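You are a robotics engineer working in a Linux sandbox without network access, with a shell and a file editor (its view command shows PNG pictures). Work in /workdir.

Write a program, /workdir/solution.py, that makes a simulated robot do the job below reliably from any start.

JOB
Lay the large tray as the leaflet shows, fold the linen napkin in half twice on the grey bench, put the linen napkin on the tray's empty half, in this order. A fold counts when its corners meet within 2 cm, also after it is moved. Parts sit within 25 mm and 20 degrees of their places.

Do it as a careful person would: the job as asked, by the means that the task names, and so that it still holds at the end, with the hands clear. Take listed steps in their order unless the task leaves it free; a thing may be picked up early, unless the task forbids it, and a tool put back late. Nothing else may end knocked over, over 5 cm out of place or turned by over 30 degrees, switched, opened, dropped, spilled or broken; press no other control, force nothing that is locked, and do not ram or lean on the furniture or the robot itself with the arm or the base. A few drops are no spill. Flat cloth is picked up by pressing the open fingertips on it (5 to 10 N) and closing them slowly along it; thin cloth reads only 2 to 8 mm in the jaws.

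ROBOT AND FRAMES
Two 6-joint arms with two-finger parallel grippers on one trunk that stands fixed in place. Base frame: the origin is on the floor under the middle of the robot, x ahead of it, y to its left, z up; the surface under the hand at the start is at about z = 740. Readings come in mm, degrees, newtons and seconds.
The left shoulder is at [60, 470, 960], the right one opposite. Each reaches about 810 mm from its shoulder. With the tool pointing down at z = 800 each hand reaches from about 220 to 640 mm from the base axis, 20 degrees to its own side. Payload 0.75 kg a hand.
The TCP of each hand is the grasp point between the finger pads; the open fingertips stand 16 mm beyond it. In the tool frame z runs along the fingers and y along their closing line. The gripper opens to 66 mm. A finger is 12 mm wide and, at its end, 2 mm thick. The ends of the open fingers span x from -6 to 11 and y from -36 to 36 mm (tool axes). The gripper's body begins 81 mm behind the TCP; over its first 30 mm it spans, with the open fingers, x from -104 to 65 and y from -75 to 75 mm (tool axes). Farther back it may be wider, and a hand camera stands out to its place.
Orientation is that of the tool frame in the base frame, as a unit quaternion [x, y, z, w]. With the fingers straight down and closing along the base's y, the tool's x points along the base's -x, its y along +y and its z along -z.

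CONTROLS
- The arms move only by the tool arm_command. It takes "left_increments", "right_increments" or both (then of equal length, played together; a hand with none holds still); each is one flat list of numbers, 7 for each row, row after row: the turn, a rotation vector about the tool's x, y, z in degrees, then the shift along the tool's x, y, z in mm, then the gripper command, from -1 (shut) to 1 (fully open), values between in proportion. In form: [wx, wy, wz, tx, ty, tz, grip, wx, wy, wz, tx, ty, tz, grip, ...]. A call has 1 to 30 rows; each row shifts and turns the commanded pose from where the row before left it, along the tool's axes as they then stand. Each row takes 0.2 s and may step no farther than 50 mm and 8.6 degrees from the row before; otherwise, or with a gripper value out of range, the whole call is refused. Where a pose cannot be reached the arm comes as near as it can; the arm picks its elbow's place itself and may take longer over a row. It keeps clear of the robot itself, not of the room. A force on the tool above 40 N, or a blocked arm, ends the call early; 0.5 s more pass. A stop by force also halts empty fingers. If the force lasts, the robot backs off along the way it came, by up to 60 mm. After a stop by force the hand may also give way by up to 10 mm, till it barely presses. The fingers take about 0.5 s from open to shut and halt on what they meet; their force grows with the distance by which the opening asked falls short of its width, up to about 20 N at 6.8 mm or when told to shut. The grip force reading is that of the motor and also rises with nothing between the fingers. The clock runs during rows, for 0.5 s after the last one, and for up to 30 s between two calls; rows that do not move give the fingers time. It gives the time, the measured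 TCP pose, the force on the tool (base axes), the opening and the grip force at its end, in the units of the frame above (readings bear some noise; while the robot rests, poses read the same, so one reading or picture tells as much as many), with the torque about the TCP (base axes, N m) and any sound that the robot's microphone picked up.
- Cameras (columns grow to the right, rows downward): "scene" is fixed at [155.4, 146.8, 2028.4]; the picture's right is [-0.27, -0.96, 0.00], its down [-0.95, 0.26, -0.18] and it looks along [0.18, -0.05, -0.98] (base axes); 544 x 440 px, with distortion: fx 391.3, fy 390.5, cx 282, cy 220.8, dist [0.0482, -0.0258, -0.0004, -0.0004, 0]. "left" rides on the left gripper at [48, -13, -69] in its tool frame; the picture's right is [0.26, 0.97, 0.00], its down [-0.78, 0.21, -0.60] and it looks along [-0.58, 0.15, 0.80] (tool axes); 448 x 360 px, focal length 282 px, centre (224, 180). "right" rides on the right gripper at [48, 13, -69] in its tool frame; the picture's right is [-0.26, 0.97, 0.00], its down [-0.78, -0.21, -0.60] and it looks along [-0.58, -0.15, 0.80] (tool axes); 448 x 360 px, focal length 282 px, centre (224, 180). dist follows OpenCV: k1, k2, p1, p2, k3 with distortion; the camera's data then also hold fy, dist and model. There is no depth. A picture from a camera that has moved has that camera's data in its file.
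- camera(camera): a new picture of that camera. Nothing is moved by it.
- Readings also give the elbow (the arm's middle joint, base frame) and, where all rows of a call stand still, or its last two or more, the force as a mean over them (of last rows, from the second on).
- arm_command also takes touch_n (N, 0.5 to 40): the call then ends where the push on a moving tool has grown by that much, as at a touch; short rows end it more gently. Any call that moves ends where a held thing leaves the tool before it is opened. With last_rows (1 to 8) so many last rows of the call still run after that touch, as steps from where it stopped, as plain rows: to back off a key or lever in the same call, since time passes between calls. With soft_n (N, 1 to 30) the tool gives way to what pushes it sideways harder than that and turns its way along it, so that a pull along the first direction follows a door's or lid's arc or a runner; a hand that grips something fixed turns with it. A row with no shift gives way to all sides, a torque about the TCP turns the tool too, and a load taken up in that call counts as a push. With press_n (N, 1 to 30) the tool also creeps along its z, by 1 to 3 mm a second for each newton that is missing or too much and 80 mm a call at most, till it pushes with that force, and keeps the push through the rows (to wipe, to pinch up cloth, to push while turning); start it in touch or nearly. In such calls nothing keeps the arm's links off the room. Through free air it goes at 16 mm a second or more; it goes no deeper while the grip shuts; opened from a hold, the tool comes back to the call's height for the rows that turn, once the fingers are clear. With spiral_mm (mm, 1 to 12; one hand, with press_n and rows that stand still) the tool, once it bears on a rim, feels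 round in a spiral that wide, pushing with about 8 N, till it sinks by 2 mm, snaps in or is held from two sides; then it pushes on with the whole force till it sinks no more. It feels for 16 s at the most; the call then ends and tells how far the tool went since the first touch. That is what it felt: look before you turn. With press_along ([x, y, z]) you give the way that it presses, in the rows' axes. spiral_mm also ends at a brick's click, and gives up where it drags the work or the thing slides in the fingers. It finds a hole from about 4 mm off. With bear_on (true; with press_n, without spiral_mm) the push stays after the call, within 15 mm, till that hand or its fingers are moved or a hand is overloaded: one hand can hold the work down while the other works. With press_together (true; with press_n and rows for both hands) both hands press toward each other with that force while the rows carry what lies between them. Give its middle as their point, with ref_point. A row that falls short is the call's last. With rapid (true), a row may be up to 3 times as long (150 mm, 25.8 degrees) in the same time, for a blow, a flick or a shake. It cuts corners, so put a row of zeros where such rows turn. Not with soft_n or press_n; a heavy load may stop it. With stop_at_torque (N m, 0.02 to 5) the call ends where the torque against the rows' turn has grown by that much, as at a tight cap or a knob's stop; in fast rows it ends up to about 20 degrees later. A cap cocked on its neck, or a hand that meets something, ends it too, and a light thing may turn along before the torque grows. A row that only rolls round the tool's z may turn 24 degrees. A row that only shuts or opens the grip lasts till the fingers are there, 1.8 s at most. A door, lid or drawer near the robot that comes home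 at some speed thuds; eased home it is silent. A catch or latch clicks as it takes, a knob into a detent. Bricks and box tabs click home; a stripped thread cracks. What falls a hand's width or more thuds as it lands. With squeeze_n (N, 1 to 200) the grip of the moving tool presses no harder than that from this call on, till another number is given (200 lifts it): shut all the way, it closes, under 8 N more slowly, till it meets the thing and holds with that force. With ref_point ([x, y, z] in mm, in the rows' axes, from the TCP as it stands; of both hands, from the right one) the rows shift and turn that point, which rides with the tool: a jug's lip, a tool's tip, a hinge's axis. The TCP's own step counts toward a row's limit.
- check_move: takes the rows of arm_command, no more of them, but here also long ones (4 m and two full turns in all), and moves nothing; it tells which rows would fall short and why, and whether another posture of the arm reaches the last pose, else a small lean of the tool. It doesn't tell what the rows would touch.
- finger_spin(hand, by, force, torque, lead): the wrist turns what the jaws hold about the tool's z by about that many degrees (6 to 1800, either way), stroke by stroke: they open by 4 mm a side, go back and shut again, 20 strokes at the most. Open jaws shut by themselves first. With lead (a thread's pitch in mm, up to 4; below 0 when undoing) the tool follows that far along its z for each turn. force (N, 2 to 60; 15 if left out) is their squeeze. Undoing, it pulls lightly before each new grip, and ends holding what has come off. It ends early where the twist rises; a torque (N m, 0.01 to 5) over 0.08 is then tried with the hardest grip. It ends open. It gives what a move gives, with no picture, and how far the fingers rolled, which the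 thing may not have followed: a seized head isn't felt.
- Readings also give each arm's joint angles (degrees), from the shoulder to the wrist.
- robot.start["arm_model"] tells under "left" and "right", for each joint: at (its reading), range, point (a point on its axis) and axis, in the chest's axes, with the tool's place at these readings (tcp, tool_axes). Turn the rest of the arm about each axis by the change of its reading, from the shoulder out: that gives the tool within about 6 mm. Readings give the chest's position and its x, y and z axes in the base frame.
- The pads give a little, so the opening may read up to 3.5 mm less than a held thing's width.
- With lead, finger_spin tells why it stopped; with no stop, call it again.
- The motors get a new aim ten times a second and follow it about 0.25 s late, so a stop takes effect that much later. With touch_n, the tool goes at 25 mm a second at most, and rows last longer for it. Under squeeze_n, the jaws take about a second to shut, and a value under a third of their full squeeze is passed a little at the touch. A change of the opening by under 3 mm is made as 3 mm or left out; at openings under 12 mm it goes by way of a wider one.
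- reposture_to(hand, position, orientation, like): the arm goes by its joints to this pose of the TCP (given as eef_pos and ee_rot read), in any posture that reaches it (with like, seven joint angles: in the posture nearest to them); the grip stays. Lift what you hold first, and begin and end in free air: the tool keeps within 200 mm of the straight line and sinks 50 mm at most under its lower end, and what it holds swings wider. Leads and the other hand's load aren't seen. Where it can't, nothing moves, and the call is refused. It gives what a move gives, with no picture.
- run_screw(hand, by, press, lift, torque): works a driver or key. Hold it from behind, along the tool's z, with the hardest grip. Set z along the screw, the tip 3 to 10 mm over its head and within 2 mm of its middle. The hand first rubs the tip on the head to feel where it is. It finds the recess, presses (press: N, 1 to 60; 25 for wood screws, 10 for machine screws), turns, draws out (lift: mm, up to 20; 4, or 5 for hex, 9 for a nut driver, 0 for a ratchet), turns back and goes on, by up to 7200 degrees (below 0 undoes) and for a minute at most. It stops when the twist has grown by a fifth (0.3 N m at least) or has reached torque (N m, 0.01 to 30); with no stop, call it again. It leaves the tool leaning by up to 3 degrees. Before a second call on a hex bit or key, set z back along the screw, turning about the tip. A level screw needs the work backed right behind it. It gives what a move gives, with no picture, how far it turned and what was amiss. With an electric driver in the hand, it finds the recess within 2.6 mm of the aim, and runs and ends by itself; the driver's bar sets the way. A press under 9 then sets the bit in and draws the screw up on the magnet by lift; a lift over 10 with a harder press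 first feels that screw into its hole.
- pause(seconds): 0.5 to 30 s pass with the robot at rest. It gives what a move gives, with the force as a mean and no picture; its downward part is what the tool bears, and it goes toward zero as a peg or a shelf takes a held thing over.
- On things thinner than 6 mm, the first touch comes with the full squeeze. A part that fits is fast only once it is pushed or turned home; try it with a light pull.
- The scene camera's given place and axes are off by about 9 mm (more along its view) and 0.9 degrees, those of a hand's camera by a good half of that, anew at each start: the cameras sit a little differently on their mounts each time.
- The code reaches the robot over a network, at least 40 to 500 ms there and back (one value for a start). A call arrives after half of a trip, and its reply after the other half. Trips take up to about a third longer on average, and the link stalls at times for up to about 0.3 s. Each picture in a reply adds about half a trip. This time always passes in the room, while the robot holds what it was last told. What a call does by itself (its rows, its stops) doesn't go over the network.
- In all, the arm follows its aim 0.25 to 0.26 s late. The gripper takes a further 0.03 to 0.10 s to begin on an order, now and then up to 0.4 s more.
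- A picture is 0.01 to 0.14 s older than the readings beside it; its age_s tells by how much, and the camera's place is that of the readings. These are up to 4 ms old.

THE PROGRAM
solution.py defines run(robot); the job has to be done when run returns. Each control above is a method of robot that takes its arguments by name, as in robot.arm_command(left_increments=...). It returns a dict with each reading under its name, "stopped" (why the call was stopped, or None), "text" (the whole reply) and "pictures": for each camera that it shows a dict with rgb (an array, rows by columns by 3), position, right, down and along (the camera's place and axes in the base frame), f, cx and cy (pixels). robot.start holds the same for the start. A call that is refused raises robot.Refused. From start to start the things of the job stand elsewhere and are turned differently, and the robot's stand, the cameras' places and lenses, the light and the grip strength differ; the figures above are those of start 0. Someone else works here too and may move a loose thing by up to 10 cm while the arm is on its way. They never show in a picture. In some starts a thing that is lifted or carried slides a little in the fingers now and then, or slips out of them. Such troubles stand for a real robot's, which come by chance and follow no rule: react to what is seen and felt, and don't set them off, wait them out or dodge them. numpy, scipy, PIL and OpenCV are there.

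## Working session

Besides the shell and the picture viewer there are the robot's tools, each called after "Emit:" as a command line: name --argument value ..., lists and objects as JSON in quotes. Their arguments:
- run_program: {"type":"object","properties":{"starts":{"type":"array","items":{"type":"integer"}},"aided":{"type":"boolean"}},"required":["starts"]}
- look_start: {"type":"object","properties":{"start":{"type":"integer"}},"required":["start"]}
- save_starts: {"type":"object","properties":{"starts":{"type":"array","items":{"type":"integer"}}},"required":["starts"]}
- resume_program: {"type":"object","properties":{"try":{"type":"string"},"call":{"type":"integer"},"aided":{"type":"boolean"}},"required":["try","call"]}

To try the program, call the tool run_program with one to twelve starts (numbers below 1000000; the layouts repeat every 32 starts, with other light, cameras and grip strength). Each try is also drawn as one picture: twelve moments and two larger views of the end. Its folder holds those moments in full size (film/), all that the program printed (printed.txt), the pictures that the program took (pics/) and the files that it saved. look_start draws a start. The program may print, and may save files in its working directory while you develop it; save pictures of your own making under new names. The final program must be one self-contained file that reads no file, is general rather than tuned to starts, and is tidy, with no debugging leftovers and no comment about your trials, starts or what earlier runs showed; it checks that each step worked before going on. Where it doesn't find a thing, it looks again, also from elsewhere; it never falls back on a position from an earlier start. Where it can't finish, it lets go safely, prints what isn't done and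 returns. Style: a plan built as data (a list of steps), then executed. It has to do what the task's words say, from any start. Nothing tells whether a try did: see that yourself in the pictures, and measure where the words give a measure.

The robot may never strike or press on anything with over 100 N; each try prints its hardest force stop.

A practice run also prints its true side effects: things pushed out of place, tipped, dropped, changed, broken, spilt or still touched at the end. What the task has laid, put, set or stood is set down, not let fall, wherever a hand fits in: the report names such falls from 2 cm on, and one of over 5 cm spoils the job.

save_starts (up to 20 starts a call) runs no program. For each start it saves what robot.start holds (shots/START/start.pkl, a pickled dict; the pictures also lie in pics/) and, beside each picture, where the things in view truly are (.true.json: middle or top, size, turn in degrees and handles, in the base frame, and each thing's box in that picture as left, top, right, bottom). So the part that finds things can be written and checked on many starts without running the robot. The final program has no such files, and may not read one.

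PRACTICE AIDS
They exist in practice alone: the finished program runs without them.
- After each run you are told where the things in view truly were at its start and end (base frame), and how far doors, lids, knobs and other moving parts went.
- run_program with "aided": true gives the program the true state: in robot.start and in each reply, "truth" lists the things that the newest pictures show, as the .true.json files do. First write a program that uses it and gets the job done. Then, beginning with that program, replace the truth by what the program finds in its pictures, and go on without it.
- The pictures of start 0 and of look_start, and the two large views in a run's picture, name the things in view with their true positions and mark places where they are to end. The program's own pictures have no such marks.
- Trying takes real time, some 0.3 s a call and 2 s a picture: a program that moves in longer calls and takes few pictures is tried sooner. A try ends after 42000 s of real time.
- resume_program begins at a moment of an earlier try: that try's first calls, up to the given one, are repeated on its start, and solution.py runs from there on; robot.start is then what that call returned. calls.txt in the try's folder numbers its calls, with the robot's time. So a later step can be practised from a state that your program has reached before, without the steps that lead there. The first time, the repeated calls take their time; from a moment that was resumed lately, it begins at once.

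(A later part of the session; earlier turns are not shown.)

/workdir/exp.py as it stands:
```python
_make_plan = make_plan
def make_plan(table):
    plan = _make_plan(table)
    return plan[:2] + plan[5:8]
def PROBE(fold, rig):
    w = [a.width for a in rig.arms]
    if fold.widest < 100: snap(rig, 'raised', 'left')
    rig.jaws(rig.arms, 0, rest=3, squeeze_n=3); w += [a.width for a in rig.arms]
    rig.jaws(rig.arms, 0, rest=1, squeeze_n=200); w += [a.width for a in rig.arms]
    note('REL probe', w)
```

```bash
cd /workdir && ls && cat mk.sh && wc -l src/*.py solution.py
```

```text
an1.py
an10.py
an11.py
an12.py
an13.py
an14.py
an15.py
an16.py
an17.py
an18.py
an19.py
an2.py
an3.py
an4.py
an5.py
an6.py
an7.py
an8.py
an9.py
ca.py
cache.py
cal.json
cam.py
cb.py
cc.py
cd.py
crop.py
dry.py
dry2.py
dry3.py
dv.py
exp.py
exp16.py
exp22.py
exp23.py
exp24.py
exp26.py
exp27.py
exp28.py
exp35.py
fake.py
fk.py
lay.py
lib0.py
lib1.py
lib2.py
lib2_old.py
mk.sh
nt.sh
pics
pre.py
regress.py
res.sh
res2.py
runs
sheet.py
shots
solution.py
src
src_027
src_028
src_029
src_030
src_031
src_034
src_035
src_036
src_037
src_038
src_040
src_041pre
src_tmp_before_rewrite
start0
sub.py
sw.py
t1.py
t10.py
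t11.py
t12.py
t13.py
t14.py
t15.py
t16.py
t17.py
t18.py
t19.py
t2.py
t20.py
t21.py
t22.py
t23.py
t24.py
t25.py
t26.py
t27.py
t28.py
t29.py
t3.py
t30.py
t31.py
t32.py
t33.py
t34.py
t35.py
t36.py
t37.py
t38.py
t39.py
t4.py
t40.py
t41.py
t42.py
t43.py
t44.py
t45.py
t46.py
t47.py
t48.py
t49.py
t5.py
t50.py
t51.py
t52.py
t53.py
t54.py
t55.py
t56.py
t57.py
t6.py
t7.py
t8.py
t9.py
tmp
vw.py
#!/bin/bash
# mk.sh [exp.py]  -> solution.py with logging;  mk.sh final -> tidy file
cd /workdir
if [ "$1" = final ]; then cat $(ls src/*.py | grep -v zdev) | grep -v '# dev$' > solution.py
else cat src/*.py ${1:-/dev/null} > solution.py; fi
python3 -c "import ast;ast.parse(open('solution.py').read())"
   378 src/a_base.py
   112 src/b_see.py
   292 src/c_things.py
   232 src/d_table.py
   157 src/e_dishes.py
   371 src/f_cloth.py
    72 src/f_zdev.py
   129 src/g_plan.py
  1616 solution.py
  3359 total
```

```bash
cd /workdir && ./mk.sh && cat src/a_base.py src/b_see.py
```

```text
"""Lays the coffee tray as the leaflet shows, folds the napkin in half twice and puts it on the tray's empty half.

Lengths are in mm, angles in degrees. A pose is a pair (position, axes) in the base frame, whose axes are the columns
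of a rotation matrix. The job itself is the list of steps in make_plan, at the end of this file.
"""

import copy

import cv2
import numpy as np
from scipy import ndimage
from scipy.optimize import least_squares
from scipy.spatial.distance import pdist
from scipy.spatial.transform import Rotation

X, Y, Z = np.eye(3)
BENCH_Z = 740.0
NAPKIN_SIDE = 280.0
TIP = 16.0  # from the grasp point to the fingertips
FRICTION = np.array([0.15, 0.9, 0.42, 0.15, 0.2, 0.12])  # degrees by which each joint trails its aim
STIFFNESS = np.array([2.5, 3.4, 4.8, 2.0, 3.0, 2.0])  # N m for each degree
ENOUGH = 9.0  # the ease beyond which a pose gets no better


class Trouble(Exception):
    """A step cannot go on as planned."""


# Geometry

def vec(*values):
    return np.array(values, float)


def unit(v):
    return v / np.linalg.norm(v, axis=-1, keepdims=True)


def spin(axis, degrees):
    """Rotation matrices about a unit axis; both may be arrays."""
    cross = np.cross(np.eye(3), axis[..., None, :])
    angle = np.radians(degrees)[..., None, None]
    return np.eye(3) + np.sin(angle) * cross + (1 - np.cos(angle)) * (cross @ cross)


def turn(rotation_vector):
    return Rotation.from_rotvec(np.radians(rotation_vector)).as_matrix()


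def turn_of(matrix):
    return np.degrees(Rotation.from_matrix(matrix).as_rotvec())


def heading(v):
    return np.degrees(np.arctan2(v[..., 1], v[..., 0]))


def polar(degrees):
    a = np.radians(degrees)
    return np.stack([np.cos(a), np.sin(a), np.zeros_like(a)], -1)


def wrap(degrees, period=360.0):
    return (degrees + period / 2) % period - period / 2


def at_height(point, z):
    return point * (X + Y) + Z * z


def gap(a, b):
    """Distance as seen from above."""
    return np.linalg.norm((a - b)[..., :2], axis=-1)


def tool(yaw, pitch=0.0, roll=0.0):
    """Fingers down, swung by pitch toward the heading yaw, then rolled about themselves."""
    return spin(Z, yaw) @ spin(Y, 180 - pitch) @ spin(Z, roll)


def combos(*ranges):
    """Every combination of the values, as one flat array for each range."""
    return [v.ravel() for v in np.meshgrid(*[np.array(r, float) for r in ranges], indexing="ij")]


def row_count(start, end, step, swing):
    shift, angle = np.linalg.norm(end[0] - start[0]), np.linalg.norm(turn_of(start[1].T @ end[1]))
    return int(np.ceil(max(shift / step, angle / swing, 1)))


def between(start, end, count):
    """Evenly spaced poses after the start, up to the end."""
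    whole = turn_of(start[1].T @ end[1])
    return [(start[0] + (end[0] - start[0]) * t, start[1] @ turn(whole * t)) for t in np.arange(1, count + 1) / count]


class View:
    """A picture together with its camera's lens and place."""

    def __init__(self, picture):
        self.rgb = np.asarray(picture["rgb"], np.float32)
        self.origin = np.array(picture["position"], float)
        u, _, vt = np.linalg.svd(np.column_stack([picture["right"], picture["down"], picture["along"]]))
        self.axes = u @ vt
        self.lens = np.array([[picture["f"], 0, picture["cx"] - 0.5],
                              [0, picture.get("fy", picture["f"]), picture["cy"] - 0.5], [0, 0, 1.0]])
        self.distortion = np.array(picture.get("dist", np.zeros(5)), float)
        self.colours = colours(self.rgb)

    def placed(self, origin, axes):
        view = copy.copy(self)
        view.origin, view.axes = origin, axes
        return view

    def shifted(self, change):
        return self.placed(self.origin + change[:3], turn(change[3:6]) @ self.axes)

    def project(self, points):
        q = (points - self.origin) @ self.axes
        depth = np.maximum(q[..., 2], 1.0)
        x, y = q[..., 0] / depth, q[..., 1] / depth
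        k1, k2, p1, p2, k3 = self.distortion
        r = np.minimum(x * x + y * y, 1.5)
        scale = 1 + r * (k1 + r * (k2 + r * k3))
        u = x * scale + 2 * p1 * x * y + p2 * (r + 2 * x * x)
        v = y * scale + 2 * p2 * x * y + p1 * (r + 2 * y * y)
        return np.stack([u, v], -1) * self.lens.diagonal()[:2] + self.lens[:2, 2]

    def rays(self, pixels):
        pixels = np.asarray(pixels, float)
        flat = cv2.undistortPoints(pixels.reshape(-1, 1, 2), self.lens, self.distortion).reshape(pixels.shape)
        return np.concatenate([flat, np.ones(pixels.shape[:-1] + (1,))], -1) @ self.axes.T

    def onto(self, pixels, z):
        rays = self.rays(pixels)
        return self.origin + rays * ((z - self.origin[2]) / rays[..., 2:])


def sample(image, pixels):
    """The image's values at the pixels; NaN outside of it."""
    flat = np.clip(pixels, -9999, 9999).astype(np.float32).reshape(-1, 1, 2)
    values = [cv2.remap(image.astype(np.float32), part, None, cv2.INTER_LINEAR, borderValue=(np.nan,) * 3)
              for part in np.array_split(flat, len(flat) // 30000 + 1)]
    return np.concatenate(values).reshape(pixels.shape[:-1] + image.shape[2:])


class Block:
    """An upright box with rounded corners that the hands keep away from."""

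    def __init__(self, centre, yaw, size, top, radius=0.0, hollow=False):
        self.centre, self.axes, self.top, self.radius = centre, spin(Z, yaw), top, radius
        self.half, self.hollow = np.array(size) / 2 - radius, hollow

    def beside(self, points):
        """Distance as seen from above; below 0 inside."""
        dx, dy = points[..., 0] - self.centre[0], points[..., 1] - self.centre[1]
        u, v = (np.abs(dx * self.axes[0, k] + dy * self.axes[1, k]) - self.half[k] for k in (0, 1))
        return np.sqrt(np.maximum(u, 0) ** 2 + np.maximum(v, 0) ** 2) + np.minimum(np.maximum(u, v), 0) - self.radius

    def distance(self, points):
        return np.maximum(self.beside(points), points[..., 2] - self.top)


PLATFORM = Block(vec(-115, 0, 0), 0, (600, 1300), 842)


def hull(position, axes, opening=66.0):
    """Points on the outside of a hand: both fingers first, then the body, the camera and the wrist."""
    fingers = [(x * (1 + back / 50), side * (opening / 2 + 3 + min(back / 2, 40)), TIP - back)
               for back in (0, 20, 45, 70) for x in (-6, 11) for side in (-1, 1)]
    rail = [(x, y, z) for x in (-30, 30) for y in (-75, -40, 0, 40, 75) for z in (-81, -115)]
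    cameras = [(x, y, z) for x, front in ((65, -62), (-65, -81), (-104, -81))
               for y in (-30, 0, 30) for z in (front, -140)]
    wrist = [(x, y, -200) for x in (-45, 45) for y in (-45, 45)]
    return position[..., None, :] + np.array(fingers + rail + cameras + wrist) @ np.swapaxes(axes, -1, -2)


def clearance(position, axes, blocks, opening=66.0):
    """How near a hand at these poses comes to the blocks; the fingers may reach the bench and into hollow blocks."""
    points = hull(position, axes, opening)
    middle, lowest = points.mean(-2), points[..., 2].min(-1)
    gaps = np.array(points[..., 16:, 2].min(-1) - BENCH_Z)
    for block in (PLATFORM, *blocks):
        near = (block.beside(middle) < 200) & (lowest < block.top + 40)
        gaps[near] = np.minimum(gaps[near], block.distance(points[near][:, 16 * block.hollow:]).min(-1))
    return gaps


def ease(arm, position, axes, blocks, opening=66.0):
    """How comfortably poses are reached, in degrees of slack or halves of millimetres of spare room."""
    return np.minimum(arm.slack(position, axes), clearance(position, axes, blocks, opening) / 2)


# The robot

class Arm:
    """One arm: its kinematics, its calibration, what it was told and what it reads."""

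    def __init__(self, name, start):
        self.name = name
        self.side = 1.0 if name == "left" else -1.0
        model = start["arm_model"][name]
        points = np.array(model["point"])
        self.shoulder = points[1] + start["chest position"]
        upper = points[3] - points[1]
        self.upper = np.linalg.norm(upper)
        self.forearm = np.linalg.norm(points[5] - points[3])
        self.hand = np.linalg.norm(model["tcp"] - points[5])
        self.bend = np.degrees(np.arctan2(upper @ np.cross(model["axis"][1], Z), upper[2])) - model["at"][1]
        self.limits = np.delete(model["range"], 2, axis=0)
        self.errors, self.lean, self.push = np.zeros(12), np.zeros(6), 0.0
        self.read(start)
        self.aim, self.grip = self.reading, 1.0
        camera = View(start["pictures"][name])
        self.mount = self.reading[1].T @ (camera.origin - self.reading[0]), self.reading[1].T @ camera.axes

    def read(self, reply):
        name = self.name
        self.reading = vec(*reply[name + "_eef_pos"]), Rotation.from_quat(reply[name + "_ee_rot"]).as_matrix()
        self.angles = np.delete(reply[name + "_joint angles"], 2)
        self.width, self.grip_force = reply[name + "_width"], reply[name + "_finger_force"]
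        self.force = np.array(reply.get(name + "_mean force", reply[name + "_contact_force"]))  # dev

    def pose_at(self, q):
        """The tool's position and axes at these joint angles."""
        q = np.moveaxis(q, -1, 0)
        swing = spin(Z, -self.side * q[0])
        upper, forearm = swing @ spin(Y, q[1] + self.bend), swing @ spin(Y, q[1] + q[2])
        axes = forearm @ spin(Z, -self.side * q[3]) @ spin(Y, q[4]) @ spin(Z, -self.side * q[5])
        wrist = self.shoulder + upper[..., 2] * self.upper + forearm[..., 2] * self.forearm
        return wrist + axes[..., 2] * self.hand, axes

    def joints(self, position, axes):
        """Joint angles for tool poses; too far away, those of the arm stretched out toward them."""
        wrist = position - self.hand * axes[..., 2] - self.shoulder
        span, swing = np.linalg.norm(wrist, axis=-1), heading(wrist)
        lean = np.degrees(np.arccos(wrist[..., 2] / span))

        def corner(near, far):
            return np.degrees(np.arccos(np.clip((near ** 2 + span ** 2 - far ** 2) / (2 * near * span), -1, 1)))
        up, fore = lean - corner(self.upper, self.forearm), lean + corner(self.forearm, self.upper)
        m = np.swapaxes(spin(Z, swing) @ spin(Y, fore), -1, -2) @ axes
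        pitch = np.degrees(np.arccos(np.clip(m[..., 2, 2], -1, 1)))
        roll = heading(m[..., 2, :] * vec(-1, 1, 0))
        return np.stack([-self.side * swing, up - self.bend, fore - up + self.bend,
                         -self.side * heading(m[..., 2]), pitch, -self.side * roll], -1)

    def slack(self, position, axes):
        """Degrees left to the nearest joint limit or singular posture at these poses; below 0 out of reach."""
        q = self.joints(position, axes) - self.errors[:6]
        singular = np.stack([(q[..., 2] - self.bend - 12) / 2, q[..., 4] - 8, 120 - abs(q[..., 3])], -1)
        return np.concatenate([q - self.limits[:, 0], self.limits[:, 1] - q, singular], -1).min(-1)

    def corrected(self, pose, q, offsets):
        """The pose to which the joint offsets move a pose that is read at the angles q."""
        p0, axes0 = self.pose_at(q)
        p1, axes1 = self.pose_at(q + offsets)
        return pose[0] + p1 - p0, axes1 @ axes0.T @ pose[1]

    @property
    def pose(self):
        """Where the tool really is."""
        return self.corrected(self.reading, self.angles, self.errors[:6])

    def aim_for(self, q):
        """The aim that brings the joints to rest at the readings q, against their friction, pushing down as set."""
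        levers = (self.pose_at(q)[0] - self.pose_at(q + np.eye(6))[0])[:, 2] / np.radians(1000)
        return self.pose_at(q + self.lean * FRICTION + self.push * levers / STIFFNESS)

    def aims_along(self, poses):
        """The present aim, then those that take the tool through the poses."""
        aims, before = [self.aim], self.joints(*self.reading)
        for pose in poses:
            q = self.joints(*pose) - self.errors[:6]
            self.lean = np.clip(self.lean + wrap(q - before) / 0.15, -1, 1)
            aims.append(self.aim_for(q))
            before = q
        return aims

    def settle(self):
        """Reckons the present aim from where the arm has come to rest."""
        self.aim = self.aim_for(self.joints(*self.reading))

    def mounted(self, view, errors):
        """The view of the hand's camera in the tool frame."""
        return view.placed(self.mount[0] + errors[6:9], turn(errors[9:12]) @ self.mount[1])

    def calibrated(self, view, q, errors):
        """The view of the hand's camera, put where it really was."""
        axes = view.axes @ self.mount[1].T
        position, axes = self.corrected((view.origin - axes @ self.mount[0], axes), q, errors[:6])
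        view = self.mounted(view, errors)
        return view.placed(position + axes @ view.origin, axes @ view.axes)


class Rig:
    """Both arms and the cameras, driven in calibrated base coordinates."""

    def __init__(self, robot):
        self.robot = robot
        self.left, self.right = Arm("left", robot.start), Arm("right", robot.start)
        self.arms = self.left, self.right
        self.scene_error = np.zeros(6)
        self.reply = robot.start  # dev

    def other(self, arm):
        return self.left if arm is self.right else self.right

    def send(self, rows, **options):
        """Plays rows of (position, axes, grip) as the arms' aims; returns why it stopped, if it did."""
        for first in range(0, len(next(iter(rows.values()))), 30):
            increments = {}
            for arm, poses in rows.items():
                numbers = []
                for position, axes, grip in poses[first:first + 30]:
                    numbers += [*turn_of(arm.aim[1].T @ axes), *(arm.aim[1].T @ (position - arm.aim[0])), grip]
                    arm.aim, arm.grip = (position, axes), grip
                increments[arm.name + "_increments"] = [round(float(n), 5) for n in numbers]
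            reply = self.robot.arm_command(**increments, **options)
            self.reply = reply  # dev
            for arm in self.arms:
                arm.read(reply)
            stopped = reply["stopped"] or next((key for key in reply if "out of reach" in key), None)
            if stopped:
                for arm in rows:
                    arm.aim = arm.reading
                return stopped
        return None

    def follow(self, paths, step=30.0, swing=6.0, rest=1, touching=False, **options):
        """Moves the arms together through their lists of (position, axes), at most step mm and swing degrees a row."""
        poses = {arm: [arm.pose] for arm in paths}
        for k in range(len(next(iter(paths.values())))):
            legs = {arm: (poses[arm][-1], path[k]) for arm, path in paths.items()}
            count = max(row_count(*leg, step, swing) for leg in legs.values())
            for arm, leg in legs.items():
                poses[arm] += between(*leg, count)
        aims = {arm: arm.aims_along(poses[arm][1:]) for arm in paths}
        rows = {arm: [] for arm in paths}
        for k in range(1, len(next(iter(aims.values())))):
            count = max(row_count(aims[arm][k - 1], aims[arm][k], 48, 8.3) for arm in paths)
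            for arm in paths:
                rows[arm] += [(*pose, arm.grip) for pose in between(aims[arm][k - 1], aims[arm][k], count)]
        stopped = self.send({arm: rows[arm] + rows[arm][-1:] * rest for arm in paths}, **options)
        if rest and not touching:
            for arm in paths:
                arm.settle()
        return stopped

    def move(self, arm, position, axes=None, **options):
        return self.follow({arm: [(position, arm.pose[1] if axes is None else axes)]}, **options)

    def travel(self, goals, blocks=(), rest=1):
        """Swings the hands through free air to these poses, arching over what is in the way."""
        t = np.linspace(0, 1, 13)[1:, None]
        arches = np.sqrt(4 * t * (1 - t)) * vec(0, -1, 0, 0, 0, 0) * vec(0, 6, 12, 20, 30)[:, None, None]
        paths = {}
        for arm, goal in goals.items():
            start, end = arm.joints(*arm.pose), arm.joints(*goal)
            positions, axes = arm.pose_at(start + (end - start) * t + arches)
            room = np.minimum(clearance(positions, axes, blocks), positions[..., 2] - BENCH_Z - TIP)[:, :-1].min(1)
            best = np.argmax(np.minimum(room, 35) - np.arange(len(room)))
            paths[arm] = list(zip(positions[best], axes[best]))
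        return self.follow(paths, step=45.0, swing=8.0, rest=rest)

    def jaws(self, arms, *widths, rest=2, **options):
        """Takes the fingers through these openings in mm, one a row."""
        grips = [np.clip(width / 33.0 - 1, -1, 1) for width in (*widths, *widths[-1:] * rest)]
        return self.send({arm: [(*arm.aim, grip) for grip in grips] for arm in arms}, **options)

    def picture(self, name):
        return View(self.robot.camera(camera=name)["pictures"][name])

    def look(self, arm=None):
        """A new calibrated view from a hand's camera, or from the scene camera."""
        if arm is None:
            return self.picture("scene").shifted(self.scene_error)
        return arm.calibrated(self.picture(arm.name), arm.angles, arm.errors)


# Reading pictures

def ramp(values, low, high):
    return np.clip((values - low) / (high - low), 0, 1)


def closed(image, size):
    """The image with its dark gaps filled where they are narrower than size pixels."""
    disc = cv2.getStructuringElement(cv2.MORPH_ELLIPSE, (size, size))
    return cv2.morphologyEx(image.astype(np.float32), cv2.MORPH_CLOSE, disc)


def colours(rgb):
    """How green, maroon, wooden, light and like a bright line each pixel is; NaN where the robot hides the view."""
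    level = np.log(cv2.GaussianBlur(rgb, (0, 0), 0.6) + 4)
    light, tint = level.mean(2), level[..., ::2] - level[..., 1:2]
    plain = (np.linalg.norm(tint, axis=2) < 0.2) & (light > 4.4)
    plain |= not plain.any()
    red, blue = np.moveaxis(tint - np.median(tint[plain], axis=0), 2, 0)
    hidden = ndimage.binary_opening((light < 4.0) & (np.hypot(red, blue) < 0.16), iterations=2)
    unstriped, lines = closed(light, 11), light + closed(-light, 11)
    maps = {"green": ramp(-red - 0.4 * blue, 0.1, 0.3), "maroon": ramp(red, 0.15, 0.35) * ramp(blue, -0.15, 0),
            "wood": ramp(red - 0.5 * blue, 0.15, 0.35), "light": light * 4, "line": ramp(lines, 0.02, 0.1),
            "cloth": np.maximum(unstriped, np.percentile(light[plain], 15)) * 4}
    maps["glaze"] = maps["light"] * (closed(maps["green"], 9) > 0.5)
    hidden = ndimage.binary_dilation(hidden, iterations=2)
    return {name: np.where(hidden, np.nan, values) for name, values in maps.items()}


def grid(centre, reach, cell, z):
    xs, ys = (np.arange(-(r // cell), r // cell + 1) * cell + c for c, r in zip(centre[:2], np.broadcast_to(reach, 2)))
    return np.stack([*np.meshgrid(xs, ys, indexing="ij"), np.full((len(xs), len(ys)), z)], -1).reshape(-1, 3)


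def rectangle(length, width, z=0.0):
    return vec((1, 1, 1), (-1, 1, 1), (-1, -1, 1), (1, -1, 1)) * vec(length / 2, width / 2, z)


def sides(corners, count, face=Z):
    """Points on the sides of a polygon that runs counter-clockwise round its face, and the ways out of it there."""
    ends = np.roll(corners, -1, axis=0)
    t = (np.arange(count)[:, None] + 0.5) / count
    points = corners[:, None] * (1 - t) + ends[:, None] * t
    return points.reshape(-1, 3), np.repeat(np.cross(unit(ends - corners), face), count, axis=0)


def circle(radius, z):
    out = polar(np.arange(0, 360, 10.0))
    return out * radius + Z * z, out


def contrast(view, colour, insides, outsides):
    """By how much, from -1 to 1, the colour is stronger at the first points than at the second."""
    inside, outside = (sample(view.colours[colour], view.project(points)) for points in (insides, outsides))
    return np.nan_to_num(np.clip(inside - outside, -1, 1))


def fit(view, edges, places, yaws, step, slop):
    """Score, place and heading with which edges, given as (points, ways out, colour, weight), match the view best."""
    def score(places, yaw, depth):
        total = 0
        for points, outs, colour, weight in edges:
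            shifts = (0, -depth - 6) if colour == "line" else (-depth, depth)
            ends = (places[:, None] + (points + outs * shift) @ spin(Z, yaw).T for shift in shifts)
            total += weight * contrast(view, colour, *ends).mean(1)
        return total / sum(abs(edge[3]) for edge in edges)

    def best(places, yaws, depth):
        scores = np.array([score(places, yaw, depth) for yaw in yaws])
        yaw, place = np.unravel_index(scores.argmax(), scores.shape)
        return scores.max(), places[place], yaws[yaw]

    places = places[np.isfinite(sample(view.rgb, view.project(places[:, None] + edges[0][0][::4]))[..., 0]).any(1)]
    if not len(places):
        return 0.0, None, None
    _, place, yaw = best(places, yaws, step)
    pixel, turns = np.linalg.norm(place - view.origin) / view.lens[0, 0], np.ptp(yaws[:2]) * vec(0, -1, 1, -2, 2)
    for scale in 0.5 ** np.arange(1, 5):
        _, place, yaw = best(grid(place, 2.1 * step * scale, step * scale, place[2]),
                             np.unique(yaw + turns * scale), max(step * scale, 0.8 * pixel, slop / 2))
    return score(place[None], yaw, max(slop, 1.5 * pixel))[0], place, yaw


class Trace:
    """Where, within reach pixels of an outline, the brightness falls most steeply from its left to its right."""

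    def __init__(self, view, brightness, points, tangents, reach):
        pixels = view.project(points)
        ahead = unit(view.project(points + tangents) - pixels + 1e-9)
        self.normals = np.stack([-ahead[:, 1], ahead[:, 0]], 1)
        offsets = np.arange(-reach - 1, reach + 1.01, 0.25)
        profile = sample(brightness, pixels[:, None] + offsets[:, None] * self.normals[:, None])
        fall = np.nan_to_num((profile[:, :-8] - profile[:, 8:]) / np.nan_to_num(profile).max(1, keepdims=True).clip(1))
        peak = fall.argmax(1)
        self.pixels = pixels + offsets[4:-4][peak, None] * self.normals
        self.good = (fall.max(1) > 0.065) & (peak > 0) & (peak < fall.shape[1] - 1)

    def misfit(self, view, points):
        return ((view.project(points) - self.pixels) * self.normals).sum(1)[self.good]


def register(view, brightness, points, tangents, reach, play=(20, 20, 20, 2, 2, 2)):
    """The view, moved by about play till an outline up to reach mm off lies on its edges, and their trace."""
    change, reach = np.zeros(6), reach * view.lens[0, 0] / np.linalg.norm(points.mean(0) - view.origin)
    for pixels in (max(4, reach), max(4, reach / 2), max(3, reach / 4), 2):
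        trace = Trace(view.shifted(change), brightness, points, tangents, pixels)
        change = least_squares(lambda x: np.r_[trace.misfit(view.shifted(x), points), x / play],
                               change, loss="soft_l1", f_scale=0.4).x
    trace.good[trace.good] = np.abs(trace.misfit(view.shifted(change), points)) < 1.2
    return view.shifted(change), trace
```

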